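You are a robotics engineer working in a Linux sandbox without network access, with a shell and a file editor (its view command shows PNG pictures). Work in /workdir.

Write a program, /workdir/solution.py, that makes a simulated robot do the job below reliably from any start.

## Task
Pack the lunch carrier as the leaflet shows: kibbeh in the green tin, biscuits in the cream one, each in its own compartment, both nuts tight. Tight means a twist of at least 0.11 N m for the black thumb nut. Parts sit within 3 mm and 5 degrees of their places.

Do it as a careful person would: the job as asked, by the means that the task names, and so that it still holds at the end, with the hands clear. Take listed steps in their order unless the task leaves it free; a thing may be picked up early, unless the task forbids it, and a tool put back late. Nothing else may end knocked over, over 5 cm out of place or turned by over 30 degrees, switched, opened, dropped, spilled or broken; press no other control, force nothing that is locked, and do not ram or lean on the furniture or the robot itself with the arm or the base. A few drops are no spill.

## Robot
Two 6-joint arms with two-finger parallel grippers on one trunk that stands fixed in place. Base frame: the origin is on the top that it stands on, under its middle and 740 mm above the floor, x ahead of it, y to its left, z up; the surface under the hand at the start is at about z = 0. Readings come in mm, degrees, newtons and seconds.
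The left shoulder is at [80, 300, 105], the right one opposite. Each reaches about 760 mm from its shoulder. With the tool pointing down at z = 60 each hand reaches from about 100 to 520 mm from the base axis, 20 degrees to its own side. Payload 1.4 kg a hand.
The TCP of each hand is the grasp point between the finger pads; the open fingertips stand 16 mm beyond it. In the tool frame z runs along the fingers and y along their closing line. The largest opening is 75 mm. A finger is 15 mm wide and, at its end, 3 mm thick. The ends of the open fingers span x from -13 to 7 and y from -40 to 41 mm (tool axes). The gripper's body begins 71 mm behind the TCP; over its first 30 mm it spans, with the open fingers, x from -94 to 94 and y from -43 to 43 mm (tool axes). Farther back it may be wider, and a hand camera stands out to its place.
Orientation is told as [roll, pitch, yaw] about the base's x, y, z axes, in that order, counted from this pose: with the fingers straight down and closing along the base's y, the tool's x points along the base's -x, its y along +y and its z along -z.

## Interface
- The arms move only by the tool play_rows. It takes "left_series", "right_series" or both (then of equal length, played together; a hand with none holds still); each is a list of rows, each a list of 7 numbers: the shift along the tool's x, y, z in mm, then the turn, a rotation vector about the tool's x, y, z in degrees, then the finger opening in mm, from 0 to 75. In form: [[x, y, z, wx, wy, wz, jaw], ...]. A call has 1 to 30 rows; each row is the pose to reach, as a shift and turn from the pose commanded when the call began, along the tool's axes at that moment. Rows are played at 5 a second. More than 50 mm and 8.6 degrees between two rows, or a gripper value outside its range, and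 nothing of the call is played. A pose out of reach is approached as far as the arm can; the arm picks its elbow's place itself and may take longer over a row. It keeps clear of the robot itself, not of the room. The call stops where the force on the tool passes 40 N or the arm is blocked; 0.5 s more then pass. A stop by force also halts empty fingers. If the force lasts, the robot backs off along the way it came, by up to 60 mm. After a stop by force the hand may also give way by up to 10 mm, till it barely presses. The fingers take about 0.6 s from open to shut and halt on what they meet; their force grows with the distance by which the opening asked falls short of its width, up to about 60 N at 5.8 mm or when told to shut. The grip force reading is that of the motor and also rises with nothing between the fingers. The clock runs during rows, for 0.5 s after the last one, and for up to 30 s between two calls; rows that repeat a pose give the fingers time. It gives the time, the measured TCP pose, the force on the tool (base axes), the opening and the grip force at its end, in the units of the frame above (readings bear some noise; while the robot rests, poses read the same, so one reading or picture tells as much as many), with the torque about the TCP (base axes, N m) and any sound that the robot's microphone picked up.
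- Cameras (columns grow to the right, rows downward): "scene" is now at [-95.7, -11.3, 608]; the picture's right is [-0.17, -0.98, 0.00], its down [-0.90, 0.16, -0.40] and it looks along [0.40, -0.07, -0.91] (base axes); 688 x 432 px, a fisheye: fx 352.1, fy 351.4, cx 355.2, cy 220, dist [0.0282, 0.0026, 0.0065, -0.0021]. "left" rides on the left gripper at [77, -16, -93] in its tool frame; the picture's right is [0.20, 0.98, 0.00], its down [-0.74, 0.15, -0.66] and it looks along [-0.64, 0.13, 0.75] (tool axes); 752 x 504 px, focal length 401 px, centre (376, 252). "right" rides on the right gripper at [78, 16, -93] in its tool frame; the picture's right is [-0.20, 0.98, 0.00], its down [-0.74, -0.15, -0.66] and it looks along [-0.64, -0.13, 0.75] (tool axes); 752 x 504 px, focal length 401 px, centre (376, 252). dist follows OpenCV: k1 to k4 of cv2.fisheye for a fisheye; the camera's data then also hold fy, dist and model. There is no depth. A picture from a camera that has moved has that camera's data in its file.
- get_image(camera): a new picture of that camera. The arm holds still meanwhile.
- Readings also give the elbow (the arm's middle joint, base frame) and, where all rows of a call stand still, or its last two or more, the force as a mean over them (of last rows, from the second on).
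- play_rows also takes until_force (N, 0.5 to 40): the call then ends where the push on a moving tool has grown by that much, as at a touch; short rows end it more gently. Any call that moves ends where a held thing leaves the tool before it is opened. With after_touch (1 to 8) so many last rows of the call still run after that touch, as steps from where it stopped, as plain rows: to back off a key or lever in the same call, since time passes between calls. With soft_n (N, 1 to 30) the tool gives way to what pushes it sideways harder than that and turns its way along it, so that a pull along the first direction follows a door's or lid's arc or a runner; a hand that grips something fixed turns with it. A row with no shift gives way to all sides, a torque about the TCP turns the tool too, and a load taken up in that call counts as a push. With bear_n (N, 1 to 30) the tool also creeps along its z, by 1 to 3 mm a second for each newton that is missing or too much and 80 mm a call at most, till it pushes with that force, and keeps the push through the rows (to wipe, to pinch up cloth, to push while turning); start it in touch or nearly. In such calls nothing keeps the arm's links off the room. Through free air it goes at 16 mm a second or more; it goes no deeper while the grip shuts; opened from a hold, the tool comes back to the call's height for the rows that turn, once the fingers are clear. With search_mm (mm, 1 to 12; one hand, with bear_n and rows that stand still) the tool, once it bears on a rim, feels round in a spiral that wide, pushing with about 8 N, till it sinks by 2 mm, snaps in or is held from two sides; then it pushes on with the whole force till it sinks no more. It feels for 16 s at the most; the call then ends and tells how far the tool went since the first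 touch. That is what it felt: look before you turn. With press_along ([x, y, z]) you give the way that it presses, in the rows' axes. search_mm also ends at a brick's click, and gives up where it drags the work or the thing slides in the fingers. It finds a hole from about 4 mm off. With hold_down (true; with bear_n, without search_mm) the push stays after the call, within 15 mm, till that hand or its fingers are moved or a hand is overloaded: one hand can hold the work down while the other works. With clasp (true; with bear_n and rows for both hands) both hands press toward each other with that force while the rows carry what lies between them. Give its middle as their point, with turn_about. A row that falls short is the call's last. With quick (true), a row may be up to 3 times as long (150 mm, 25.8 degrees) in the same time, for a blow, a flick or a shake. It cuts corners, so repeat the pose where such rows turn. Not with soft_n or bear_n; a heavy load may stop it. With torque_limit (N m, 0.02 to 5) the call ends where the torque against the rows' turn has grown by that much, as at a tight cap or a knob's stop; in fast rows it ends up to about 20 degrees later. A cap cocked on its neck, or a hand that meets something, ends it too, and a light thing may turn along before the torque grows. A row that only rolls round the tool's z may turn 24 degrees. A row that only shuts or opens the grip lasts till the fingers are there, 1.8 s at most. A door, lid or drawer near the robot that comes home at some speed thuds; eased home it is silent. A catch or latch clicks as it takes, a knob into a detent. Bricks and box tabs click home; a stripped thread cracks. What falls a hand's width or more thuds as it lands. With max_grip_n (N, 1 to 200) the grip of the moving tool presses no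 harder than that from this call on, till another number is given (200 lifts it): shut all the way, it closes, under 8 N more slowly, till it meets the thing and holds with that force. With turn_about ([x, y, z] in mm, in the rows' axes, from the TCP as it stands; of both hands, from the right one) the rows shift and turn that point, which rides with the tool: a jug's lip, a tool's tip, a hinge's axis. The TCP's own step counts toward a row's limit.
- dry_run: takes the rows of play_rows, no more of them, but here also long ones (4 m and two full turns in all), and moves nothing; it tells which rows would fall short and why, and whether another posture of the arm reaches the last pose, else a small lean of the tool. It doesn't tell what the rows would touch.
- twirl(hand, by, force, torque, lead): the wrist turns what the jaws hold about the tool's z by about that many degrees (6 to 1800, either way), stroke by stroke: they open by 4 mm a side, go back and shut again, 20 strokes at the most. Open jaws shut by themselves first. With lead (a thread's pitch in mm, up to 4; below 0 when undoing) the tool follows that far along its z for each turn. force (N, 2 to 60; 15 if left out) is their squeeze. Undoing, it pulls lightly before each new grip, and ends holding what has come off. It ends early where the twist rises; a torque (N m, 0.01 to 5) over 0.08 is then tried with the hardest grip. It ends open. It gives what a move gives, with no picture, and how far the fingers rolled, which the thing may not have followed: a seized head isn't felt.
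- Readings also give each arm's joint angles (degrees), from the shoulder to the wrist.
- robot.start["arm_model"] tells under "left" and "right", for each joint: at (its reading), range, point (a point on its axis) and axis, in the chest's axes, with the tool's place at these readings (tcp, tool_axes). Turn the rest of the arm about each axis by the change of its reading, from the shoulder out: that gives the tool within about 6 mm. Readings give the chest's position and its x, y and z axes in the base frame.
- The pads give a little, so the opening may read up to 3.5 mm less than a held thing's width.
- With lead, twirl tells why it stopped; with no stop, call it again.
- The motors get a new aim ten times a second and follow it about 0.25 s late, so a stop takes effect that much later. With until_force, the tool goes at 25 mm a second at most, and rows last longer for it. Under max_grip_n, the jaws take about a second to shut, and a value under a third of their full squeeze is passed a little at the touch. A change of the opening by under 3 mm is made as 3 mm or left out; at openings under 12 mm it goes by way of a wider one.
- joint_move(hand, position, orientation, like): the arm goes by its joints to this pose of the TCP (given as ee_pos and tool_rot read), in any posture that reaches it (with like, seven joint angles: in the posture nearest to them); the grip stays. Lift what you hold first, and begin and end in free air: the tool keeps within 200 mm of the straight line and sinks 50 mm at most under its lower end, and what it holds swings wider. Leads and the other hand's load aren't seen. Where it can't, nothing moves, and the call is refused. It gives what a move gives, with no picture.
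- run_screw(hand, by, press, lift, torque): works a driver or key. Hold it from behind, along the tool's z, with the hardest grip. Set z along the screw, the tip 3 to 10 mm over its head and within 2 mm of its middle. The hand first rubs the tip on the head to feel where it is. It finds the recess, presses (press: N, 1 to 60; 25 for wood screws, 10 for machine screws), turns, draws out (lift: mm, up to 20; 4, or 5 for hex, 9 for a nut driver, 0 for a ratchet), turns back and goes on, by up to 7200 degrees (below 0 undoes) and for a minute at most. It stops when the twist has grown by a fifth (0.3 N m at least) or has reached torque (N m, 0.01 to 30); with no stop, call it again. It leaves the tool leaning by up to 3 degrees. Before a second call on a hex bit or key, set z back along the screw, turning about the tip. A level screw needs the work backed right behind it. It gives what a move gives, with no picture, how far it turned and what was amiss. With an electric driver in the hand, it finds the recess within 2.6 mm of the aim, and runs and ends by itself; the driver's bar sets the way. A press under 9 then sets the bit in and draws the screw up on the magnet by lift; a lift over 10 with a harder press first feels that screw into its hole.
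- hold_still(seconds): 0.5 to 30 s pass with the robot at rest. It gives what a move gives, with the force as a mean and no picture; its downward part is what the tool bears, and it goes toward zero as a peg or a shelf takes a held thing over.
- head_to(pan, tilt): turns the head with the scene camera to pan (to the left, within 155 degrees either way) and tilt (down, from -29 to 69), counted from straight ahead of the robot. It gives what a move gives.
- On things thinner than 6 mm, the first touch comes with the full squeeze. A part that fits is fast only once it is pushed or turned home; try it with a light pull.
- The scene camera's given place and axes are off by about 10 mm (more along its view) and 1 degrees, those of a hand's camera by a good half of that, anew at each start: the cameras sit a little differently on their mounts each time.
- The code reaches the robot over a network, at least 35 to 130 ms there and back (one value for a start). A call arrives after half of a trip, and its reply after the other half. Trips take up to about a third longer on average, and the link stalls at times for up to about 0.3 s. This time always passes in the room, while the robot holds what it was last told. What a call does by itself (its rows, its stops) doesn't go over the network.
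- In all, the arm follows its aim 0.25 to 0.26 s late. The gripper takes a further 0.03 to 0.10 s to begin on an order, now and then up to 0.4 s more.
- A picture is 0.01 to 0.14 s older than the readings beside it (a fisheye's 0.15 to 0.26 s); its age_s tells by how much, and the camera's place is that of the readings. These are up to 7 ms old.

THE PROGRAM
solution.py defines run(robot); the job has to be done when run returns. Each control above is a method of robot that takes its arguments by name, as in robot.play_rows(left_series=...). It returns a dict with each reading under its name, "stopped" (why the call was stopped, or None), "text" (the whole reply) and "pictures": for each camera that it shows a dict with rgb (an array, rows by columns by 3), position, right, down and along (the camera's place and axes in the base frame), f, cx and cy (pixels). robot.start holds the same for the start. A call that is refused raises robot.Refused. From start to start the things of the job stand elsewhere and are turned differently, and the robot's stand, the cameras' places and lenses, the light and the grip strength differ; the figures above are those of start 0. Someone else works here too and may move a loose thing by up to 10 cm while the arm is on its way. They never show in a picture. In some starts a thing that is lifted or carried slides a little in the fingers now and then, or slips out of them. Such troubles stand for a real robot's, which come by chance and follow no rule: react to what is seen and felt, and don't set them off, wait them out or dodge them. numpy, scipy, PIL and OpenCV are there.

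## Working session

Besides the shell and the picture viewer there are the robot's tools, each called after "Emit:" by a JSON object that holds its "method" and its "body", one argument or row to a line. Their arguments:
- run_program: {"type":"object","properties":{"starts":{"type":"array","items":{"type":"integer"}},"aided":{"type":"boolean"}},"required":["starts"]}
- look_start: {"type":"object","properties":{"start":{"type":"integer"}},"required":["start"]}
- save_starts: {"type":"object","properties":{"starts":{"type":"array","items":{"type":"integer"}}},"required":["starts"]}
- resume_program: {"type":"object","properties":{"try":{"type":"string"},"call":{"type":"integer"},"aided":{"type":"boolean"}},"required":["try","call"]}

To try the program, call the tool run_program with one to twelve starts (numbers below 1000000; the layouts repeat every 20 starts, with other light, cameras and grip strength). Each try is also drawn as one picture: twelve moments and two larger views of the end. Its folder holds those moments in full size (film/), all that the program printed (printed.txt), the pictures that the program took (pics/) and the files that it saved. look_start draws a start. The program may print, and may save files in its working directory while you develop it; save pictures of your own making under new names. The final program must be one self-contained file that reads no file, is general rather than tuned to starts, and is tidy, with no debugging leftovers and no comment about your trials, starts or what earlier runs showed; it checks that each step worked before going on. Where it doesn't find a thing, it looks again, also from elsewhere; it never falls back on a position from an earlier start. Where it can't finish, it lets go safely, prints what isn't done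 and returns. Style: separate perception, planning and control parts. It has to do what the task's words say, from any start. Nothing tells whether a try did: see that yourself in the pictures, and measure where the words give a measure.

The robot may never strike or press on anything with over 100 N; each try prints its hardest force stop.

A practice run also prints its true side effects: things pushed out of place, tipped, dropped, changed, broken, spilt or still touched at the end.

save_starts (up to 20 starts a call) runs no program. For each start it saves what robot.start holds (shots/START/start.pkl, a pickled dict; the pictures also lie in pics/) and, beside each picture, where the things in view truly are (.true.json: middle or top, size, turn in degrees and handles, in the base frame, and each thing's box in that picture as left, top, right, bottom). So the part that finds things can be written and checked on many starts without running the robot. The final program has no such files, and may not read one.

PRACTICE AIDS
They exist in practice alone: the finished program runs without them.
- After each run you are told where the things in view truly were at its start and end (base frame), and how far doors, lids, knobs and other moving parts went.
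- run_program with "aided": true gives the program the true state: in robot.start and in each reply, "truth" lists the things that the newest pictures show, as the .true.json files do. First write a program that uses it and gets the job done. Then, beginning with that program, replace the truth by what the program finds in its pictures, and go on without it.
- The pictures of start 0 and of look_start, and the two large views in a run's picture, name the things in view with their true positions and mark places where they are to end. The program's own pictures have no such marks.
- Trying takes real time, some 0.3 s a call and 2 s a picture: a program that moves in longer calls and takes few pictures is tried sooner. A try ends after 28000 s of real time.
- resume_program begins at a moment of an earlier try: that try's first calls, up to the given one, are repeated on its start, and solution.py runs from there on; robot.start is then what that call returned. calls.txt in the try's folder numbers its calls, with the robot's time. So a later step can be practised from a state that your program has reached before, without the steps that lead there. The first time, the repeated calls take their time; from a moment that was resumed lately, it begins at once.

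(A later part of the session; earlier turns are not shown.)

```bash
cd /workdir && cat src/d_survey.py
```

```text
# ======================================================================================
# Perception: finding things on the table
# ======================================================================================

def wood_among(tints):
    """The wood's tint in one picture's light."""
    warm = (tints[:, 1] > 0.08) & (tints[:, 1] < 0.35) & (tints[:, 2] > 0.2)
    return np.median(tints[warm], 0).astype(np.float32) if warm.sum() > 50 else np.float32([4.9, 0.19, 0.36])


def likeness(kind, colours, wood, shadow=0.0):
    """How like the kind's colour some colours are, if they may be darker by a shadow."""
    errors = tint_of(colours) - wood - kind.tint
    errors[..., 0] += np.clip(-errors[..., 0], 0, shadow)
    return np.exp(-0.5 * length(errors / kind.leeway) ** 2)


def disc(radius):
    cells = np.arange(-int(radius / Overhead.CELL), int(radius / Overhead.CELL) + 1) * Overhead.CELL
    return (np.hypot(*np.meshgrid(cells, cells)) <= radius).astype(np.uint8)


class Overhead:
    """A picture redrawn as a map of the table: rows run along x, columns along y."""

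    CELL = 3.0
    PLACES = np.stack(np.meshgrid(np.arange(-130, 640, CELL), np.arange(-690, 690, CELL), indexing="ij"), -1)

    def __init__(self, picture):
        self.picture = picture
        self.seen = self.shown(12)
        self.seen &= length(self.points(0) - picture.eye) < 4.0 * picture.eye[2]
        tints = tint_of(self.colours(0))
        self.wood = wood_among(tints[self.seen])
        self.tints = cv2.blur(tints - self.wood, (2, 2))
        bleached = np.clip(self.tints[..., :1], 0, 0.6) * [0.15, -0.12, -0.12]
        self.wooden = self.seen & np.all(np.abs(self.tints - bleached) < [0.75, 0.14, 0.15], -1)

    def points(self, height):
        return np.dstack([self.PLACES, np.full(self.PLACES.shape[:2], height)])

    def shown(self, height, things=()):
        return self.picture.shows(self.points(height).reshape(-1, 3), things).reshape(self.PLACES.shape[:2])

    def colours(self, height):
        return self.picture.sample(self.picture.rgb, self.picture.project(self.points(height)))

    def mean_over(self, values, kernel):
        """The mean of the values that are in view, under a kernel around each cell."""
        kernel = kernel.astype(np.float32)
        total, area = (cv2.filter2D((layer * self.seen).astype(np.float32), -1, kernel) for layer in (values, 1.0))
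        return total / np.maximum(area, 0.4 * kernel.sum())

    def candidates(self, kind):
        """Places where the kind's colour stands out amid wood, the clearest first."""
        colours = self.colours(kind.patch[0, 2] + 4)
        alike = likeness(kind, colours, self.wood)
        if kind.small:
            ground = cv2.medianBlur(colours.astype(np.uint8), 27).astype(np.float32)
            alike *= np.clip((tint_of(colours) - tint_of(ground)) @ kind.contrast, 0, 1)
        inner, outer = kind.spot
        ring = disc(outer + 12)
        ring -= np.pad(disc(outer), (len(ring) - len(disc(outer))) // 2)
        scores = self.mean_over(alike, disc(inner)) - self.mean_over(alike, ring)
        scores *= np.clip(self.mean_over(self.wooden, ring) / 0.55, 0, 1) ** 2 * self.seen
        peaks = (scores > 0.1) & (scores >= cv2.dilate(scores, disc(outer)))
        order = np.argsort(-scores[peaks])
        return list(zip(self.PLACES[peaks][order], scores[peaks][order]))

    def boards(self):
        """Where the wood is the paler one of the boards."""
        paleness = cv2.GaussianBlur(self.tints @ np.float32([0.15, -1, -0.5]), (0, 0), 1.5)
        values = paleness[self.wooden & (self.PLACES[..., 0] > 100)]
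        split = values.mean()
        for _ in range(8):
            split = (np.median(values[values < split]) + np.median(values[values >= split])) / 2
        return paleness > split


def has_its_colour(picture, thing):
    """Whether a good part of a thing has its kind's colour; the rest may lie in deep shade."""
    points = apply(thing.pose, thing.kind.patch)
    points = points[picture.shows(points)]
    if len(points) == 0:
        return True
    colours = picture.sample(picture.rgb, picture.project(points)[None])[0]
    wood = wood_among(tint_of(picture.rgb[::6, ::6].reshape(-1, 3)))
    return np.percentile(likeness(thing.kind, colours, wood, 1.0 if picture.close else 0.0), 72) > 0.004


def share_in_view(picture, thing, others=()):
    return picture.shows(apply(thing.pose, thing.shape.cloud[::4]), others).mean()


def resting(kind, middle, tilt=0.0, yaw=0.0, ground=4.0):
    """A thing of this kind that lies with its middle above a point."""
    thing = Thing(kind, pose_of(about_z(yaw) @ about_y(tilt)))
    thing.pose = shift(middle[0] - thing.middle[0], middle[1] - thing.middle[1], ground - thing.bottom) @ thing.pose
    return thing


def level(thing):
    """Takes a thing that seems all but upright as upright."""
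    if tilt_of(thing.pose) < (8 if thing.kind.small else 2):
        thing.pose = upright(thing.middle - about_z(yaw_of(thing.pose)) @ thing.shape.middle, yaw_of(thing.pose))


def fit_swung(picture, thing, doubt, pivot, axis, angles, others=()):
    """Fits a thing from starts that are swung by each of some angles, till one fits very well; keeps the best."""
    start, found = thing.pose, []
    for angle in angles:
        thing.pose = turned_about(start, pivot, angle * axis)
        result = fit(picture, [thing], doubt, others=others)
        found.append((result.overall - 0.01 * np.sqrt(abs(angle)), result, thing.pose))
        if result.overall > 0.76 or (abs(angle) > 10 and max(option[0] for option in found) > 0.5):
            break
    _, result, thing.pose = max(found, key=lambda option: option[0])
    return result


def refit(picture, thing, doubt, others):
    """The match and the fitted copy of one thing; a handle is hard to place end-on, and a tin's dividers form a cross."""
    found = Thing(thing.kind, thing.pose)
    angles = (0, 2, -2, 4, -4) if thing.kind is HANDLE and picture.close else (0,)
    result = fit_swung(picture, found, doubt, thing.middle, thing.pose[:3, 1], angles, others)
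    if thing.shape is GREEN_TIN.shape:
        twin = Thing(thing.kind, found.pose @ upright((0, 0, 0), 90))
        rival = refine(picture, [twin], [twin.pose], doubt, others)
        if rival.support > result.support + 5 * thing.sure:
            found, result = twin, rival
    found.doubt = result.doubt
    return result.overall * (result.evidence[0] > 3), found


def identify(picture, kind, middle, spread, tilt=0, ground=4.0, others=()):
    """The match and the fit of a kind that lies with a tilt about a place; spread is that place's covariance."""
    doubt = doubt_of([0, 0, 0, 2, 2, 72.0 if 0 < tilt < 180 else 1.0 if kind.round else 36.0])
    doubt[:3, :3] = spread
    return refit(picture, resting(kind, middle, tilt, ground=ground), doubt, others)


@dataclass(eq=False)
class Seat:
    """A part's place in the frame's axes, the height at which it begins to go in, and who sits there."""
    kind: Kind
    pose: np.ndarray
    entry: float
    thing: Thing = None


class Carrier:
    """The frame with the parts that have been put on it; each has some play, as shifts and turns, in its seat."""

    PLAY = {GREEN_TIN: (0.6, 0.6, 0.2, 0.15, 0.15, 0.4), CREAM_TIN: (0.6, 0.6, 0.3, 0.2, 0.2, 0.4),
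            KIBBEH: (2, 2, 1, 2, 2, 1), BISCUIT: (2, 2, 1, 2, 2, 1), LID: (1.1, 1.1, 0.7, 0.5, 0.5, 1),
            HANDLE: (0.7, 0.7, 1.2, 4, 0.6, 0.5), NUT: (0.3, 0.3, 0.7, 1, 1, 1)}

    def __init__(self, frame):
        self.frame = frame
        quarters = list(itertools.product((23, -23), (23, -23)))
        self.seats = [Seat(GREEN_TIN, shift(z=8), 90), *[Seat(KIBBEH, shift(x, y, 12), 48) for x, y in quarters],
                      Seat(CREAM_TIN, shift(z=48), 90), *[Seat(BISCUIT, shift(x, y, 52), 88) for x, y in quarters],
                      Seat(LID, shift(z=82), 88), Seat(HANDLE, shift(z=LID_TOP), POST_TOP),
                      *[Seat(NUT, shift(end * POST_X, 0, THREAD_START), POST_TOP) for end in ENDS]]
        self.doubt = None
        self.loosen()

    @property
    def things(self):
        return [self.frame] + [seat.thing for seat in self.seats if seat.thing]

    def free_seats(self, kind):
        return [seat for seat in self.seats if seat.kind is kind and not seat.thing]

    def spread(self, common, share=1.0):
        """The joint doubt from one about the whole stack and from a share of each part's play."""
        return joint_doubt(self.things, common, [doubt_of(share * np.array(self.PLAY[thing.kind]), self.frame.pose[:3, :3])
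                                                 for thing in self.things[1:]])

    def arrange(self, doubt):
        """Takes all parts to be in the middle of their seats, on a frame that has this doubt."""
        for seat in self.seats:
            if seat.thing:
                seat.thing.pose = self.frame.pose @ seat.pose
        self.doubt = self.spread(doubt)

    def loosen(self, spread=3.0, swing=1.5):
        """Forgets the fine measurements, which hold only for the posture in which they were taken."""
        self.frame.pose = upright(self.frame.pose[:3, 3] * [1, 1, 0], yaw_of(self.frame.pose))
        self.arrange(doubt_of([spread, spread, 1.5, 0.5, 0.5, swing]))

    def allow_swing(self, point, angle):
        """Minds that the stack may have turned round a point by about this angle."""
        arm = lever(self.frame.pose[:3, 3] - point)
        self.doubt = self.doubt + self.spread(arm @ doubt_of([1, 1, 0, 0, 0, angle]) @ arm.T, 0.0)

    def measure(self, picture, others=(), least=0.35):
        """Fits the whole stack, and gives the fit if it is there."""
        before = [thing.pose for thing in self.things]
        result = fit(picture, self.things, self.doubt + self.spread(STEP_DOUBT, 0.2), others)
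        if result.overall < least:
            for thing, pose in zip(self.things, before):
                thing.pose = pose
            return None
        self.doubt = result.doubt
        return result

    def relocate(self, picture):
        """Finds the stack anew, where it was or else up to a hand's width from there."""
        for spread in (5, 45):
            self.loosen(spread, 14)
            if self.measure(picture, least=0.5):
                break
        self.loosen()

    def local(self, pose):
        return inverse(self.frame.pose) @ pose

    def admit(self, picture, seat, thing):
        """Counts a thing as packed if a picture shows it well in a seat, and tells whether it does."""
        seat.thing = thing
        number = self.things.index(thing)
        self.arrange(self.doubt[:6, :6])
        part = slice(6 * number, 6 * number + 6)
        self.doubt[part, part] += doubt_of([0, 0, 2, 0, 0, 0] if seat.entry == POST_TOP else [3, 3, 3, 2, 2, 1])
        result = self.measure(picture)
        seen = result and result.match[number] > (0.33 if thing.kind in FOOD else 0.45)
        seat.thing = None
        accepted = bool(seen) and self.accept(seat, thing)
        self.loosen()
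        return accepted

    def accept(self, seat, thing):
        """Counts a thing as packed if its pose is that of a seat, and tells whether it is."""
        local = self.local(thing.pose)
        error = local[:3, 3] - seat.pose[:3, 3]
        food = thing.kind in FOOD
        if (length(error[:2]) > (9 if food else 3.5) or error[2] > (4 if food or seat.entry == POST_TOP else 2.5)
                or tilt_of(local) > 20 or not (thing.kind.round or abs(wrap(yaw_of(local), 180)) < 4)):
            return False
        seat.thing = thing
        if food:
            seat.pose = shift(*error[:2]) @ seat.pose
        return True


STEP_DOUBT = doubt_of([0.5, 0.5, 0.5, 0.2, 0.2, 0.2])
TRIP_DOUBT = doubt_of([4, 4, 2, 1.5, 1.5, 1.5])


class Scene:
    """What is known to be on the table."""

    def __init__(self):
        self.loose = []
        self.held = None
        self.lost = None
        self.carrier = None
        self.mistakes = []
        self.overhead = None
        self.clutter = np.zeros((0, 3))

    @property
    def things(self):
        return self.loose + ([self.held] if self.held else []) + (self.carrier.things if self.carrier else [])

    def loose_ones(self, kind):
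        return [thing for thing in self.loose if thing.kind is kind]

    def lacking(self, kind):
        return kind.count - sum(thing.kind is kind for thing in self.things)

    def near(self, place, radius, without=None):
        return [thing for thing in self.things if thing is not without
                and length(thing.middle[:2] - place[:2]) < radius + thing.shape.radius]

    def taken(self, place, margin):
        """Whether a known thing stands at this place."""
        column = np.array([(*place[:2], z) for z in (8, 14, 20, 30, 50)])
        return any(thing.shape.distance(apply(inverse(thing.pose), column)).min() < margin
                   for thing in self.near(place, margin))

    def discover(self, picture, overhead=None):
        """Adds the things that a picture shows; one seen from close by takes the place of one that is not sure."""
        overhead = overhead or Overhead(picture)
        for kind in KINDS:
            unsure = [thing for thing in self.loose_ones(kind) if picture.close and not thing.sure]
            if self.lacking(kind) + len(unsure) <= 0:
                continue
            found = []
            for place, score in overhead.candidates(kind)[:kind.count + 4]:
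                if self.taken(place, 6) or min(length(place - (60, y)) for y in (300, -300)) > 640:
                    continue
                ray = np.append(place, 16) - picture.eye
                spread = np.diag([4.5, 4.5, 1.5]) ** 2 + 16 * np.outer(ray, ray) / ray[2] ** 2
                match, thing = identify(picture, kind, place, spread, others=self.near(place, 120))
                errors = sum(other is kind and length(where - thing.middle) < 25 for other, where in self.mistakes)
                if match > 0.45 and has_its_colour(picture, thing) and share_in_view(picture, thing) > 0.6:
                    found.append((score * match ** 2 * 0.3 ** errors, thing))
            for merit, thing in sorted(found, key=lambda pair: -pair[0]):
                if merit < 0.06 or self.taken(thing.middle, 8):
                    continue
                if self.lacking(kind) <= 0 and unsure and merit > 0.25 and length(thing.middle - picture.eye) < 250:
                    unsure.sort(key=lambda other: -length(other.middle - thing.middle))
                    self.loose.remove(unsure.pop())
                if self.lacking(kind) > 0:
                    self.add(thing)

    def discover_on_carrier(self, picture, kind):
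        """Adds a thing of this kind that lies on the carrier; one that sits well counts as packed."""
        carrier = self.carrier
        seats = carrier.free_seats(kind)
        places = [seat.pose[:2, 3] for seat in seats] + list(itertools.product((-35, 0, 35), repeat=2)) * kind.small
        found = [identify(picture, kind, apply(carrier.frame.pose, [*place, 0]), np.diag([9, 9, 7]) ** 2, tilt,
                          min(seats[0].pose[2, 3], LID_TOP) + 5, carrier.things) for place in places for tilt in kind.tilts]
        for match, thing in sorted(found, key=lambda pair: -pair[0] - 0.06 * pair[1].standing):
            known = any(other.kind is kind and length(other.middle - thing.middle) < 22 for other in self.things)
            if match > 0.45 and not known and has_its_colour(picture, thing):
                thing.sure = True
                if not any(carrier.accept(seat, thing) for seat in seats):
                    self.loose.append(thing)
                return

    def add(self, thing):
        if thing.kind is FRAME:
            self.carrier = Carrier(thing)
        else:
            self.loose.append(thing)

    def take(self, thing):
        self.loose.remove(thing)
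        self.held, thing.views = thing, ()

    def follow_held(self, picture, tool):
        """Measures the held thing, which may have slid or swung between the pads; False if it is not there."""
        held = self.held
        angles = (0,) if held.kind in FOOD else (0, 2, -2, 4, -4, 7, -7, *np.outer(np.arange(12, 90, 8), ENDS).ravel())
        arm = lever(held.pose[:3, 3] - tool[:3, 3])
        doubt = arm @ doubt_of([3, 0.7, 3, 1.5, 0.3 if held.kind in FOOD else 3, 1.5], tool[:3, :3]) @ arm.T
        return fit_swung(picture, held, doubt, apply(tool, [0, 0, 5]), tool[:3, 1], angles).overall > 0.3

    def follow(self, picture, thing, slack=TRIP_DOUBT):
        """Measures a loose thing anew; False, and nothing changed, if it is not where it was."""
        others = self.near(thing.middle, 100, thing)
        return self.adopt(picture, thing, *refit(picture, thing, thing.doubt + slack, others))

    def examine(self, picture, thing, slack=TRIP_DOUBT):
        """Like follow, but also finds out how a small thing lies, by what fits this and its last views best."""
        others = self.near(thing.middle, 100, thing)
        match, former = refit(picture, thing, thing.doubt + slack, others)
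        if not thing.kind.small or (match > 0.8 and thing.standing):
            return self.adopt(picture, thing, match, former)
        ground = thing.bottom if thing.bottom > 24 else np.clip(thing.bottom, 2, 6)
        found = [(match + 0.03, former)] + [identify(picture, thing.kind, thing.middle, np.diag([6, 6, 3]) ** 2, tilt, ground, others)
                                            for tilt in thing.kind.tilts]

        def merit(pair):
            earlier = [refit(view, pair[1], doubt_of([5, 5, 3, 2, 2, 3]), others)[0] for view in thing.views]
            return np.mean([pair[0], *earlier]) - 0.04 * (not pair[1].standing)

        best = max(found, key=merit)
        thing.views = (*thing.views[-2:], picture)
        return self.adopt(picture, thing, *best)

    @staticmethod
    def adopt(picture, thing, match, found):
        if match < 0.48 or not has_its_colour(picture, found):
            return False
        spin = yaw_of(inverse(found.pose) @ thing.pose) * thing.kind.round
        thing.pose, thing.doubt, thing.sure = found.pose @ upright((0, 0, 0), spin), found.doubt, True
        level(thing)
        return True

    def update(self, picture, target):
        """Brings the target and its neighbours up to date; False if the target is not there."""
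        there = self.examine(picture, target)
        if not there:
            self.mistakes.append((target.kind, target.middle))
            self.loose.remove(target)
        for thing in self.near(target.middle, 70, target):
            if (thing in self.loose and share_in_view(picture, thing, self.near(thing.middle, 100, thing)) > 0.9
                    and not self.follow(picture, thing)):
                self.loose.remove(thing)
        self.discover(picture)
        return there

    def map_clutter(self, overhead):
        """Whatever is neither wood nor a known thing stands in the way; the white leaflet leans back."""
        self.overhead = overhead
        other = (overhead.shown(0, self.things) & overhead.seen & ~overhead.wooden).astype(np.uint8)
        other = cv2.morphologyEx(cv2.morphologyEx(other, cv2.MORPH_CLOSE, disc(4)), cv2.MORPH_OPEN, disc(24))
        ahead = (overhead.PLACES[..., 0] > 400) & (np.abs(overhead.PLACES[..., 1]) < 480)
        white = other & ahead & (overhead.tints[..., 0] > 0.25) & (overhead.tints[..., 2] < -0.2)
        count, labels, stats, _ = cv2.connectedComponentsWithStats(white.astype(np.uint8))
        heights = 55.0 * other
        if count > 1:
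            leaflet = np.maximum.accumulate(labels == 1 + stats[1:, cv2.CC_STAT_AREA].argmax(), axis=0)
            heights = np.where(leaflet, 1.9 * overhead.CELL * np.cumsum(leaflet, axis=0), heights)
        points = np.dstack([overhead.PLACES, heights])[::2, ::4].reshape(-1, 3)
        self.clutter = points[points[:, 2] > 0]

    def obstacles(self, without=None):
        return np.concatenate([self.clutter, FIXTURES] + [apply(thing.pose, thing.shape.cloud) for thing in self.things
                                                          if thing is not without and thing is not self.held])

    def free_spots(self, radius, without=None):
        """Points, well apart, on the table or on a board, that have level bare wood all round."""
        overhead = self.overhead
        places = overhead.PLACES
        bare = overhead.wooden.copy()
        if without is not None:
            bare |= length(places - without.middle[:2]) < without.shape.radius + 15
        on_board = overhead.mean_over(overhead.boards(), disc(radius + 8))
        free = (overhead.mean_over(bare, disc(radius + 8)) > 0.93) & (np.abs(on_board - 0.5) > 0.38)
        vacant = np.ones(bare.shape, np.uint8)
        cells = np.round((self.obstacles(without)[:, :2] - places[0, 0]) / overhead.CELL).astype(int)
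        vacant[tuple(cells.clip(0, np.array(bare.shape) - 1).T)] = 0
        room = cv2.distanceTransform(vacant, cv2.DIST_L2, 5) * overhead.CELL
        free &= overhead.seen & (room > radius + 12) & (places[..., 0] > 80)
        spots = []
        for cell in np.argwhere(free)[np.argsort(-room[free])][::3]:
            place = places[tuple(cell)]
            if all(length(place - spot[:2]) > 45 for spot in spots):
                spots.append(np.array([*place, BOARD_HEIGHT * (on_board[tuple(cell)] > 0.5)]))
        return spots
```

```bash
cd /workdir && cat src/f_planning.py
```

```text
# ======================================================================================
# Planning
# ======================================================================================

@dataclass
class Handling:
    """How the fingers take a kind of thing.

    holds are the places for the pads, as x, y and the tool's yaw in the thing's axes; tip_height is that
    of the fingertips above its underside; gaps are the least and the most that the fingers read on it;
    force limits their squeeze, and on brittle things they feel their way; food is let go a little above
    its seat, by drop; blindness is the cost of seating a part with only one post in view.
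    """
    holds: tuple
    tip_height: float
    leans: tuple
    gaps: tuple
    opening: int
    release: int
    force: float = 200.0
    brittle: bool = False
    drop: float = 0.0
    blindness: float = 0.0


ON_AXIS = ((0, 0, 0),)
TIN_HANDLING = Handling(((0, -20, 90), (-20, 0, 0)), 6.5, (-12, 0, 12, 24, 34), (0.8, 5), 20, 16, blindness=2.0)
HANDLING = {GREEN_TIN: TIN_HANDLING, CREAM_TIN: TIN_HANDLING,
            KIBBEH: Handling(ON_AXIS, 7, (-20, 0, 12, 24, 34), (28, 36), 46, 40, force=4, drop=2),
            BISCUIT: Handling(ON_AXIS, 4.5, (-20, 0, 12, 24, 34), (30.4, 36), 46, 39, brittle=True, drop=3.5),
            LID: Handling(ON_AXIS, 13, (0, 12, 24, 34), (17, 25), 44, 34, blindness=0.7),
            HANDLE: Handling(ON_AXIS, 34, (0, 12, 24, 34, 44), (12, 18), 38, 30),
            NUT: Handling(ON_AXIS, 6, (-38, -30, -15, 0, 15, 25, 35), (22, 28), 42, 36)}
TIPPING_LEANS = (-38, -30, -15, 0, 15, 30, 38)
RIGHTED = 24.0
PARKED = np.array([-35.0, -30, 75, 80, 90, 0])
HOVER = 9.0
STROKE_STEP = 8.0
DEAD_END = 1000.0


def grasp_at(point, yaw, lean, depth=5.0):
    """The tool's pose with a point between the pads, this far beyond the TCP."""
    turn = tool_turn(yaw, lean)
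    return pose_of(turn, point - depth * turn[:, 2])


@functools.lru_cache(maxsize=None)
def standing_grasps(kind):
    """The tool's poses on a thing that stands, in the thing's axes."""
    handling = HANDLING[kind]
    poses = [grasp_at(np.array([x, y, 0.0]), yaw, lean) for x, y, yaw in handling.holds for lean in handling.leans]
    return [shift(z=handling.tip_height - finger_shape(0).lowest(pose)) @ pose for pose in poses]


def lying_grasps(thing):
    """The tool's poses, in the thing's axes, that let it be tipped upright about the fingers' closing line."""
    yaws = bearing(thing.pose[:3, 2]) + np.arange(0, 360, 30 if tilt_of(thing.pose) > 150 else 180)
    waist = apply(thing.pose, [0, 0, 13.3])
    poses = [grasp_at(waist, yaw, lean, 9.0) for yaw in yaws for lean in TIPPING_LEANS]
    return [inverse(thing.pose) @ shift(z=max(thing.bottom + 3 - finger_shape(0).lowest(pose), 0)) @ pose
            for pose in poses]


def way_to(thing, grasp):
    """The tool's poses for taking a thing: where it looks at it, where it hovers and where it grips."""
    gripping = thing.pose @ grasp
    hovering = shift(z=thing.top + 8 - finger_shape(0).lowest(gripping)) @ gripping
    return [hovering @ shift(z=-35), hovering, gripping]


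def way_into(frame, seat, goal, hold):
    """The tool's poses for seating a part: where it arrives, where it hovers and where it lets go."""
    rise = seat.entry + HOVER - seat.pose[2, 3]
    return [frame.pose @ shift(z=height) @ goal @ inverse(hold) for height in (rise + 7, rise, HANDLING[seat.kind].drop)]


def held_across(goal, hold):
    """Whether the hand camera looks across the posts' line, and so sees both posts, when a part is at its goal."""
    return abs(wrap(yaw_of(goal @ inverse(hold)), 180)) > 45


def segment_distance(points, start, end):
    shares = np.clip((points - start) @ (end - start) / length(end - start) ** 2, 0, 1)
    return length(points - start - shares[:, None] * (end - start))


class Room:
    """Judges the poses of one arm by its joints' limits and by what stands in the way.

    BULGES are spheres round the left hand, as middle and radius, that the robot keeps off its upper arms and stands;
    daring takes them to be that much smaller, and leaves it to the robot to refuse.
    """

    BULGES = np.array([(-54, 0, -75, 115), (-3, 52, -62, 63), (-3, -52, -62, 63), (2, 40, -5, 57), (2, -40, -5, 57),
                       (81, -20, -128, 66)], float)
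    LIFTED = np.array([0.0, -12, 85, 80, 90, 0])
    LIFTS = (0.0, 0.1, 0.22, 0.4, 0.65, 1.0)

    def __init__(self, calibration, obstacles, setbacks, daring):
        self.calibration = calibration
        self.kinematics = calibration.kinematics
        self.obstacles = obstacles
        self.setbacks = setbacks
        self.radii = self.BULGES[:, 3] - 3 - daring
        self.links = [np.array([(60, y - 69, 41), (60, y + 69, 41)]) for y in (300, -300)]
        self.links.append(self.kinematics.joint_places(PARKED)[:2] * [1, -1, 1])

    def strain(self, poses):
        """A cost that grows toward the joints' limits, with the tool's lean and where the same has failed before."""
        margin = np.inf
        for pose in poses:
            margin = min(margin, self.kinematics.margin(self.calibration.joints_for(pose)))
            if margin < 2:
                return np.inf
        failures = sum(not apart(pose, poses[-1], 20, 14) for pose in self.setbacks)
        return 12 / margin + ((180 - tilt_of(poses[-1])) / 30) ** 2 + 2 * failures

    def clearance(self, joints, gap, load=None):
        """How far the hand, and its load as shape and pose in the hand, keep from everything."""
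        pose = self.calibration.pose_at(joints)
        points = self.obstacles[np.all(np.abs(self.obstacles[:, :2] - pose[:2, 3]) < 230, 1)]
        shoulder, elbow = self.kinematics.joint_places(joints)[:2]
        distances = [HAND.clearance(pose, points), HAND.lowest(pose), finger_shape(gap).clearance(pose, points) + 6]
        middles = apply(self.kinematics.forward(joints), self.BULGES[:, :3] * [1, self.kinematics.sign, 1])
        distances += [np.min(segment_distance(middles, *link) - self.radii) for link in [(shoulder, elbow), *self.links]]
        if load:
            distances.append(load[0].clearance(pose @ load[1], points))
        return min(distances)

    def crowding(self, poses, gap, least=7.0):
        """A cost that grows as the hand comes near to things."""
        nearest = least + 18
        for pose in poses[::-1]:
            nearest = min(nearest, self.clearance(self.calibration.joints_for(pose), gap))
            if nearest < least:
                return np.inf
        return 12 / (nearest - least + 4) - 12 / 22

    def cheapest(self, options, gap):
        """The least cost, and its label, among options that each hold an extra cost, poses and a label."""
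        best = (np.inf, None)
        for cost, poses, label in sorted(((extra + self.strain(poses), poses, label) for extra, poses, label in options),
                                         key=lambda option: option[0]):
            if cost >= best[0]:
                break
            best = min(best, (cost + self.crowding(poses, gap), label), key=lambda pair: pair[0])
        return best

    def exits(self, joints):
        """Ways out of a posture, each with its cost: straight up if need be, then toward the lifted posture."""
        pose = self.calibration.pose_at(joints)
        for height in (0, 20, 45):
            raised = self.calibration.joints_for(shift(z=height) @ pose) if height else joints
            if height == 0 or self.kinematics.margin(raised) > 0:
                for share in self.LIFTS:
                    yield share + height / 100, [joints, raised, raised + share * (self.LIFTED - raised) * [0, 1, 1, 1, 1, 0]]

    def route(self, start, goal, gap, load=None, berth=20.0):
        """Postures that lead from one to another, lifted no more than is needed to keep clear; or None."""
        floor = 45.0 if load else 68.0

        def state(joints):
            pose = self.calibration.pose_at(joints)
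            lowest = min([finger_shape(gap).lowest(pose)] + ([load[0].lowest(pose @ load[1])] if load else []))
            return pose[:3, 3], np.array([self.clearance(joints, gap, load), lowest])

        ends = [(place, np.minimum(spare - 30 / berth, (berth / 3, floor))) for place, spare in (state(start), state(goal))]

        @functools.lru_cache(maxsize=None)
        def clear(first, second):
            first, second = np.array(first), np.array(second)
            for share in np.linspace(0, 1, 2 + int(np.abs((second - first) * [1, 1, 1, 0.6, 0.5, 0.35]).max() / 2)):
                place, spare = state(first + share * (second - first))
                needed = np.min([(berth, floor)] + [least + (berth / 100, 0.2) * length((place - end)[None, :2])
                                                    for end, least in ends], 0)
                if np.any(spare < needed):
                    return False
            return True

        for (_, leaving), (_, arriving) in sorted(itertools.product(self.exits(start), self.exits(goal)),
                                                  key=lambda pair: pair[0][0] + pair[1][0] + max(pair[0][0], pair[1][0])):
            postures = leaving + arriving[::-1]
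            if all(clear(tuple(postures[leg]), tuple(postures[leg + 1])) for leg in (0, 4, 1, 3, 2)):
                return postures
        return self.route(start, goal, gap, load, berth / 2) if berth > 10 else None

    def viewpoints(self, point, distances, floor):
        """Postures, with the fingertips above a height, from which the hand camera sees a point."""
        found = []
        azimuth = bearing(point - self.kinematics.base)
        for turn, lean, distance in itertools.product((0, -35, 35, -70, 70, -100, 100), (10, -10, -25, 25, 40), distances):
            pose = pose_of(tool_turn(azimuth + turn, lean))
            camera = pose @ self.calibration.mount
            pose = shift(*(point - apply(camera, distance * unit(np.array([0, -0.17, 1]))))) @ pose
            joints = self.calibration.joints_for(pose)
            if (self.kinematics.margin(joints) > 5 and finger_shape(75).lowest(pose) > floor
                    and self.clearance(joints, 75) >= 30):
                found.append(joints)
        return found


@dataclass
class Pick:
    cost: float
    side: str
    thing: Thing
    grasp: np.ndarray


@dataclass
class Threading:
    """The arm that turns a nut, its grasp, and the nut's yaws through one stroke."""
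    cost: float
    side: str
    grasp: np.ndarray
    yaws: np.ndarray


class Planner:
    """Chooses arms, grasps and places from what is known of the scene."""

    def __init__(self, scene, calibrations):
        self.scene = scene
        self.calibrations = calibrations
        self.setbacks = {side: [] for side in SIDES}

    def room(self, side, without=None, daring=0.0):
        return Room(self.calibrations[side], self.scene.obstacles(without), self.setbacks[side], daring)

    def tour(self, side, start):
        """Postures, as unlike as may be, from which a hand camera sees the frame and the nearest large things."""
        room = self.room(side)
        others = sorted((thing for thing in self.scene.loose if not thing.kind.small),
                        key=lambda thing: length(thing.middle - room.kinematics.base))
        chosen = []
        for thing, count in zip([self.scene.carrier.frame, *others], (4, 2, 2)):
            views = room.viewpoints(thing.middle, (230, 290), 95)
            for _ in range(min(count, len(views))):
                chosen.append(max(views, key=lambda view: min((length((view - other) * [1, 2, 1, 1, 1, 0.6])
                                                               for other in chosen), default=0)))
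        ordered = [start]
        while chosen:
            ordered.append(chosen.pop(int(np.argmin([np.abs(view - ordered[-1]).max() for view in chosen]))))
        return ordered[1:]

    def viewpoint(self, point, distances, joints):
        """The arm and the posture with which a point is seen best, or None."""
        found = [(self.room(side).strain([self.calibrations[side].pose_at(view)]) + np.abs(view - joints[side]).max() / 200,
                  side, view) for side in SIDES for view in self.room(side).viewpoints(point, distances, 70)[:12]]
        return min(found, key=lambda option: option[0])[1:] if found else None

    def overview(self, side, arriving):
        """A pose behind this one from which the hand camera sees past a held part to both posts, or None."""
        back = unit(arriving[:3, 0] * [1, 1, 0])
        poses = [(extra, shift(*distance * back + aside * np.cross(UP, back)) @ arriving)
                 for extra, distance in ((0, 65), (1, 45)) for aside in (25, -25)]
        return self.room(side).cheapest([(extra, [pose], pose) for extra, pose in poses], 20)[1]

    def picks(self, thing, without=None, joints=None, daring=0.0):
        """For each arm and way of holding, the best pick of a thing; joints are those of the arms that are at hand."""
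        found = {}
        gap = HANDLING[thing.kind].opening
        grasps = standing_grasps(thing.kind) if thing.standing else lying_grasps(thing)
        turns = [upright((0, 0, 0), turn) for turn in (thing.kind.turns if thing.standing else (0,))]
        for side in SIDES:
            room = self.room(side, without or thing, daring)
            for number, grasp in enumerate(grasps):
                options = [(self.detour(side, joints, way[1]), way, turn @ grasp)
                           for turn in turns for way in [way_to(thing, turn @ grasp)]
                           if finger_shape(gap).lowest(way[-1]) > thing.bottom + 2]
                cost, chosen = room.cheapest(options, gap)
                if chosen is not None:
                    found[side, number] = Pick(cost, side, thing, chosen)
        return found

    def detour(self, side, joints, pose):
        if joints and side not in joints:
            return 2.0
        goal = self.calibrations[side].joints_for(pose) if joints else None
        return 0.0 if goal is None else min(np.abs(goal - joints[side]).max() / 100, 0.5)

    def seating(self, side, kind, hold):
        """The cost of seating a part that is held so, with the seat and the part's pose in the frame's axes."""
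        carrier = self.scene.carrier
        options = []
        for seat, turn in itertools.product(carrier.free_seats(kind), kind.turns):
            goal = seat.pose @ upright((0, 0, 0), turn)
            way = way_into(carrier.frame, seat, goal, hold)
            if tilt_of(way[-1]) > 130:
                options.append((0.0 if held_across(goal, hold) else HANDLING[kind].blindness, way, (seat, goal)))
        return self.room(side).cheapest(options, HANDLING[kind].release)

    def seatings(self, kind):
        return {(side, number): self.seating(side, kind, inverse(grasp))[0]
                for side in SIDES for number, grasp in enumerate(standing_grasps(kind))}

    @staticmethod
    def direct(picks, seatings):
        """Those of a thing's picks from which it can be seated, with the cost of both."""
        return [Pick(pick.cost + seatings[key], pick.side, pick.thing, pick.grasp)
                for key, pick in picks.items() if pick.thing.standing and seatings[key] < np.inf]

    def next_pick(self, things, joints):
        """The best pick among things of one kind: one that leads to a seat, else one that leads nearer to it."""
        seatings = self.seatings(things[0].kind)
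        for daring in (0.0, 6.0):
            choices = [self.picks(thing, None, joints, daring) for thing in things]
            direct = [pick for picks in choices for pick in self.direct(picks, seatings)]
            if direct:
                return min(direct, key=lambda pick: pick.cost)
            for pick in sorted((pick for picks in choices for pick in picks.values()),
                               key=lambda pick: (self.least_tilt(pick) >= RIGHTED, pick.cost + self.least_tilt(pick) / 10)):
                if self.stopover(pick.side, pick.thing, inverse(pick.grasp), seatings)[0] < DEAD_END:
                    return pick
        return None

    @staticmethod
    def least_tilt(pick):
        """How nearly upright a thing can be set down from a pick."""
        return 0.0 if pick.thing.standing else min(tilt_of(pose_of(tool_turn(0, lean)) @ inverse(pick.grasp))
                                                   for lean in TIPPING_LEANS)

    def stopover(self, side, thing, hold, seatings=None):
        """The cost and the pose of setting a held thing down on the table, so that it can be seated or righted from there."""
        kind = thing.kind
        seatings = seatings or self.seatings(kind)
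        room = self.room(side, thing)
        reach = length(kind.shape.corners[:, :2]).max()
        found = []
        for spot in self.scene.free_spots(reach + 12 if kind.small else reach - 15, thing):
            options = {}
            for pose in self.poses_on(spot, thing, hold):
                tilt = tilt_of(pose)
                rest = 0 if tilt < RIGHTED else 90 if abs(tilt - 90) < 22 else None
                if rest is not None and kind.shape.clearance(pose, room.obstacles) > 10:
                    yaw = bearing(pose[:3, 2]) if rest else 0.0 if kind.round else yaw_of(pose)
                    way = [shift(z=45) @ pose @ inverse(hold), pose @ inverse(hold)]
                    options.setdefault((rest, round(yaw)), []).append((abs(tilt - rest) / 20 + rest / 10, way, pose))
            for (rest, yaw), ways in options.items():
                cost, pose = room.cheapest(ways, HANDLING[kind].opening)
                if pose is not None:
                    found.append((cost + length(spot[:2] - self.scene.carrier.frame.middle[:2]) / 100, pose,
                                  resting(kind, spot, rest, yaw, spot[2])))
        best, chosen = np.inf, None
        for cost, pose, rested in sorted(found, key=lambda option: option[0]):
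            if cost + 3 > best:
                break
            picks = self.picks(rested, thing)
            onward = (self.direct(picks, seatings) if rested.standing else
                      [pick for pick in picks.values() if self.least_tilt(pick) < RIGHTED])
            cost += min([pick.cost for pick in onward], default=DEAD_END)
            if cost < best:
                best, chosen = cost, pose
        return best, chosen

    @staticmethod
    def poses_on(spot, thing, hold):
        """The poses that a held thing can be given just above a spot: upright, or as the tool's lean allows."""
        yaws = range(0, 360, 30)
        turns = [about_z(yaw) for yaw in yaws]
        if len(thing.kind.tilts) > 1 and not thing.standing:
            turns = [tool_turn(yaw, lean) @ hold[:3, :3] for yaw in yaws for lean in TIPPING_LEANS]
        for turn in turns:
            middle = turn @ thing.shape.middle
            yield pose_of(turn, spot + [-middle[0], -middle[1], 1 - thing.shape.lowest(pose_of(turn))])

    def threading(self, nut):
        """The best way to turn a nut that is on its post, or None."""
        found = []
        for side, grasp in itertools.product(SIDES, standing_grasps(NUT)):
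            room = self.room(side, nut)
            yaws = bearing(nut.middle - room.kinematics.base) + np.arange(120, -121, -STROKE_STEP)
            costs = []
            for yaw in yaws:
                way = [upright([*nut.pose[:2, 3], z], yaw) @ grasp for z in (THREAD_START + 26, NUT_SEAT)]
                cost = room.strain(way)
                costs.append(cost if cost == np.inf else cost + room.crowding(way, HANDLING[NUT].release))
            off_centre = length(apply(grasp, -Kinematics.WRIST_TO_TCP)[:2])
            for count in (16, 11, 6):
                found += [Threading(max(costs[first:first + count]) + 20 / count + off_centre / 30, side, grasp,
                                    yaws[first:first + count]) for first in range(len(yaws) - count + 1)]
        best = min(found, key=lambda threading: threading.cost)
        return best if best.cost < np.inf else None
```

```bash
cd /workdir && cat src/g_control.py
```

```text
# ======================================================================================
# Control
# ======================================================================================

class Trouble(Exception):
    """A step did not go as planned."""


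class Halt(Trouble):
    """The robot ended a move early."""


class Arm:
    """Moves one arm. Poses are true ones, unless they are called readings or commands."""

    ROW = np.array([30.0, 6.5])
    ROWS_PER_CALL = 26

    def __init__(self, robot, side):
        self.robot, self.side = robot, side
        self.calibration = Calibration(side)
        self.kinematics = self.calibration.kinematics
        self.note(robot.start)
        self.command = self.reading
        self.calibration.home = self.joints
        self.jaw = 75.0
        self.hold = None

    def note(self, reply):
        roll, pitch, yaw = reply[f"{self.side}_tool_rot"]
        self.reading = pose_of(about_z(yaw) @ about_y(pitch) @ about_x(roll) @ TOOL_DOWN, reply[f"{self.side}_ee_pos"])
        self.gap = float(reply[f"{self.side}_finger_gap"])
        self.squeeze = float(reply[f"{self.side}_finger_force"])
        self.moment = float(reply[f"{self.side}_moment"][2])

    @property
    def joints(self):
        return self.kinematics.solve(self.reading)

    @property
    def pose(self):
        return self.calibration.true_pose(self.reading)

    def reading_for(self, pose):
        joints = self.calibration.joints_for(pose)
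        if joints is None:
            raise Trouble(f"the {self.side} arm does not reach that far")
        return self.kinematics.forward(joints)

    def play(self, commands, jaws=None, **options):
        """Plays commanded poses, each with an opening, and raises Halt if the robot ends them early."""
        rows = list(zip(commands, jaws or itertools.repeat(self.jaw)))
        for first in range(0, len(rows), self.ROWS_PER_CALL):
            batch = rows[first:first + self.ROWS_PER_CALL]
            series = [[*untwist(inverse(self.command) @ command).tolist(), float(jaw)] for command, jaw in batch]
            try:
                reply = self.robot.play_rows(**{f"{self.side}_series": series}, **options)
            except self.robot.Refused as refusal:
                raise Halt(str(refusal)) from refusal
            self.note(reply)
            self.command, self.jaw = batch[-1]
            reason = reply["stopped"] or next((f"{key}: {reply[key]}" for key in reply if "out of reach" in key), None)
            if reason or apart(self.command, self.reading, 15, 5):
                self.command = self.reading
            if reason:
                raise Halt(reason)

    def travel(self, postures, jaw=None):
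        """Goes through postures, easing off and in."""
        postures = [self.kinematics.solve(self.command), *postures]
        joints = np.concatenate([np.linspace(first, second, 20) for first, second in zip(postures, postures[1:])])
        poses = [self.kinematics.forward(posture) for posture in joints]
        effort = np.cumsum([0] + [np.max(gap_between(*pair) / self.ROW) + 1e-6 for pair in zip(poses, poses[1:])])
        count = int(effort[-1]) + 3
        strides = np.minimum(np.minimum(np.arange(count), np.arange(count)[::-1]) + 1, 3)
        marks = np.cumsum(strides) / strides.sum() * effort[-1]
        rows = np.stack([np.interp(marks, effort, column) for column in joints.T], 1)
        self.play([self.kinematics.forward(row) for row in rows], [jaw] * count if jaw else None)

    def move(self, pose, step=10.0):
        """Goes a short way in a straight line, allowing for the present lag."""
        end = nudged(self.command, nudge_between(self.reading, self.reading_for(pose)))
        count = int(np.max(np.array(gap_between(self.command, end)) / (step, 4))) + 1
        self.play([blend(self.command, end, (index + 1) / count) for index in range(count)])

    def rise(self, height):
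        self.move(shift(z=height) @ self.pose)

    def descend(self, goal, step=3.0):
        """Goes down the vertical through a pose, steering by the readings; tells how far above it that ended."""
        height = self.pose[2, 3] - goal[2, 3]
        marks = [self.reading_for(shift(z=above) @ goal) for above in np.linspace(height, 0, int(abs(height) / step) + 2)]
        for here, ahead in zip(marks, marks[1:]):
            error = nudge_between(self.reading, here)
            if -error[2] > 2.4 + 0.04 * (marks[0][2, 3] - here[2, 3]):
                break
            self.play([nudged(self.command, error * [0.7, 0.7, 0, 0.7, 0.7, 0.7] + nudge_between(here, ahead))])
        return self.pose[2, 3] - goal[2, 3]

    def rub(self, goal):
        """Slides what is held round on what has caught it, in widening circles, till it sinks to a pose; or False."""
        for radius in (1.5, 2.5, 3.5, 4.5):
            caught = self.pose[2, 3] - goal[2, 3]
            middle = self.reading_for(shift(z=caught - 2.5) @ goal)
            circle = [nudged(middle, np.array([radius * np.cos(angle), radius * np.sin(angle), 0, 0, 0, np.sin(2.5 * angle)]))
                      for angle in np.radians(np.arange(0, 721, 40))]
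            self.play(circle + [middle])
            if self.pose[2, 3] - goal[2, 3] < caught - 1.2 and self.descend(goal, 2.0) < 2.6:
                return True
        return False

    @property
    def lag(self):
        """How far the command lies beyond the reading."""
        return nudge_between(self.reading, self.command)

    def sweep(self, poses, lag, **options):
        """Goes through poses, allowing for a lag that changes from the present one to this."""
        shares = np.minimum(np.arange(1, len(poses) + 1) / 4, 1)
        self.play([nudged(self.reading_for(pose), self.lag + share * (lag - self.lag)) for pose, share in zip(poses, shares)],
                  **options)

    def open(self, jaw, **options):
        self.play([self.command], [jaw], **options)

    def grip(self, handling):
        """Shuts the fingers; False if they miss.

        On brittle things they shut a little more at each try, from well open, till they just press. The gripper goes
        by whole millimetres, and makes up with a jerk for a shortfall, so the opening is asked a little wider than that.
        """
        if handling.brittle:
            jaw = handling.gaps[1] - 0.5
            while jaw > handling.gaps[0] + 0.5:
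                self.open(handling.release, max_grip_n=handling.force)
                jaw = self.gap - int(self.gap - jaw + 1.2)
                self.open(jaw + 0.3)
                if self.squeeze > 1.4:
                    return True
            return False
        self.open(0, max_grip_n=handling.force)
        return self.feels(handling)

    def feels(self, handling):
        """Whether the fingers read as they do on such a thing."""
        return handling.gaps[0] <= self.gap <= handling.gaps[1]

    def shot(self):
        self.note(self.robot.hold_still(seconds=0.5))
        return Shot(self.robot.get_image(camera=self.side)["pictures"][self.side], self.reading, self.gap)

    def look(self):
        return self.calibration.picture(self.shot())


class Crew:
    """Both arms: one works, along clear routes, while the other is parked."""

    def __init__(self, robot, scene):
        self.arms = {side: Arm(robot, side) for side in SIDES}
        self.scene = scene
        self.planner = Planner(scene, {side: arm.calibration for side, arm in self.arms.items()})

    @property
    def joints(self):
        return {side: arm.joints for side, arm in self.arms.items()}

    @contextlib.contextmanager
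    def attempt(self, arm, pose=None):
        """Tells the planner if a step toward this pose fails, or else where, so that it tries another way next."""
        try:
            yield
        except Trouble:
            self.planner.setbacks[arm.side].append(arm.pose if pose is None else pose)
            raise

    def lead(self, arm, joints, jaw=None):
        load = None if arm.hold is None else (self.scene.held.shape, arm.hold)
        route = self.planner.room(arm.side).route(arm.joints, joints, round(max(jaw or 0, arm.gap)), load)
        if route is None:
            raise Trouble(f"the {arm.side} arm has no clear way")
        arm.travel(route[1:], jaw)

    def park(self, *sides):
        for side in sides or SIDES:
            if np.abs(self.arms[side].joints - PARKED).max() > 3:
                self.lead(self.arms[side], PARKED)

    def go(self, arm, joints, jaw=None):
        self.park(*[side for side in SIDES if side != arm.side])
        self.lead(arm, joints, jaw)

    def reach(self, arm, pose, jaw=None):
        joints = arm.calibration.joints_for(pose)
        if arm.kinematics.margin(joints) < -1:
            raise Trouble(f"the {arm.side} arm does not reach that far")
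        self.go(arm, joints, jaw)
```

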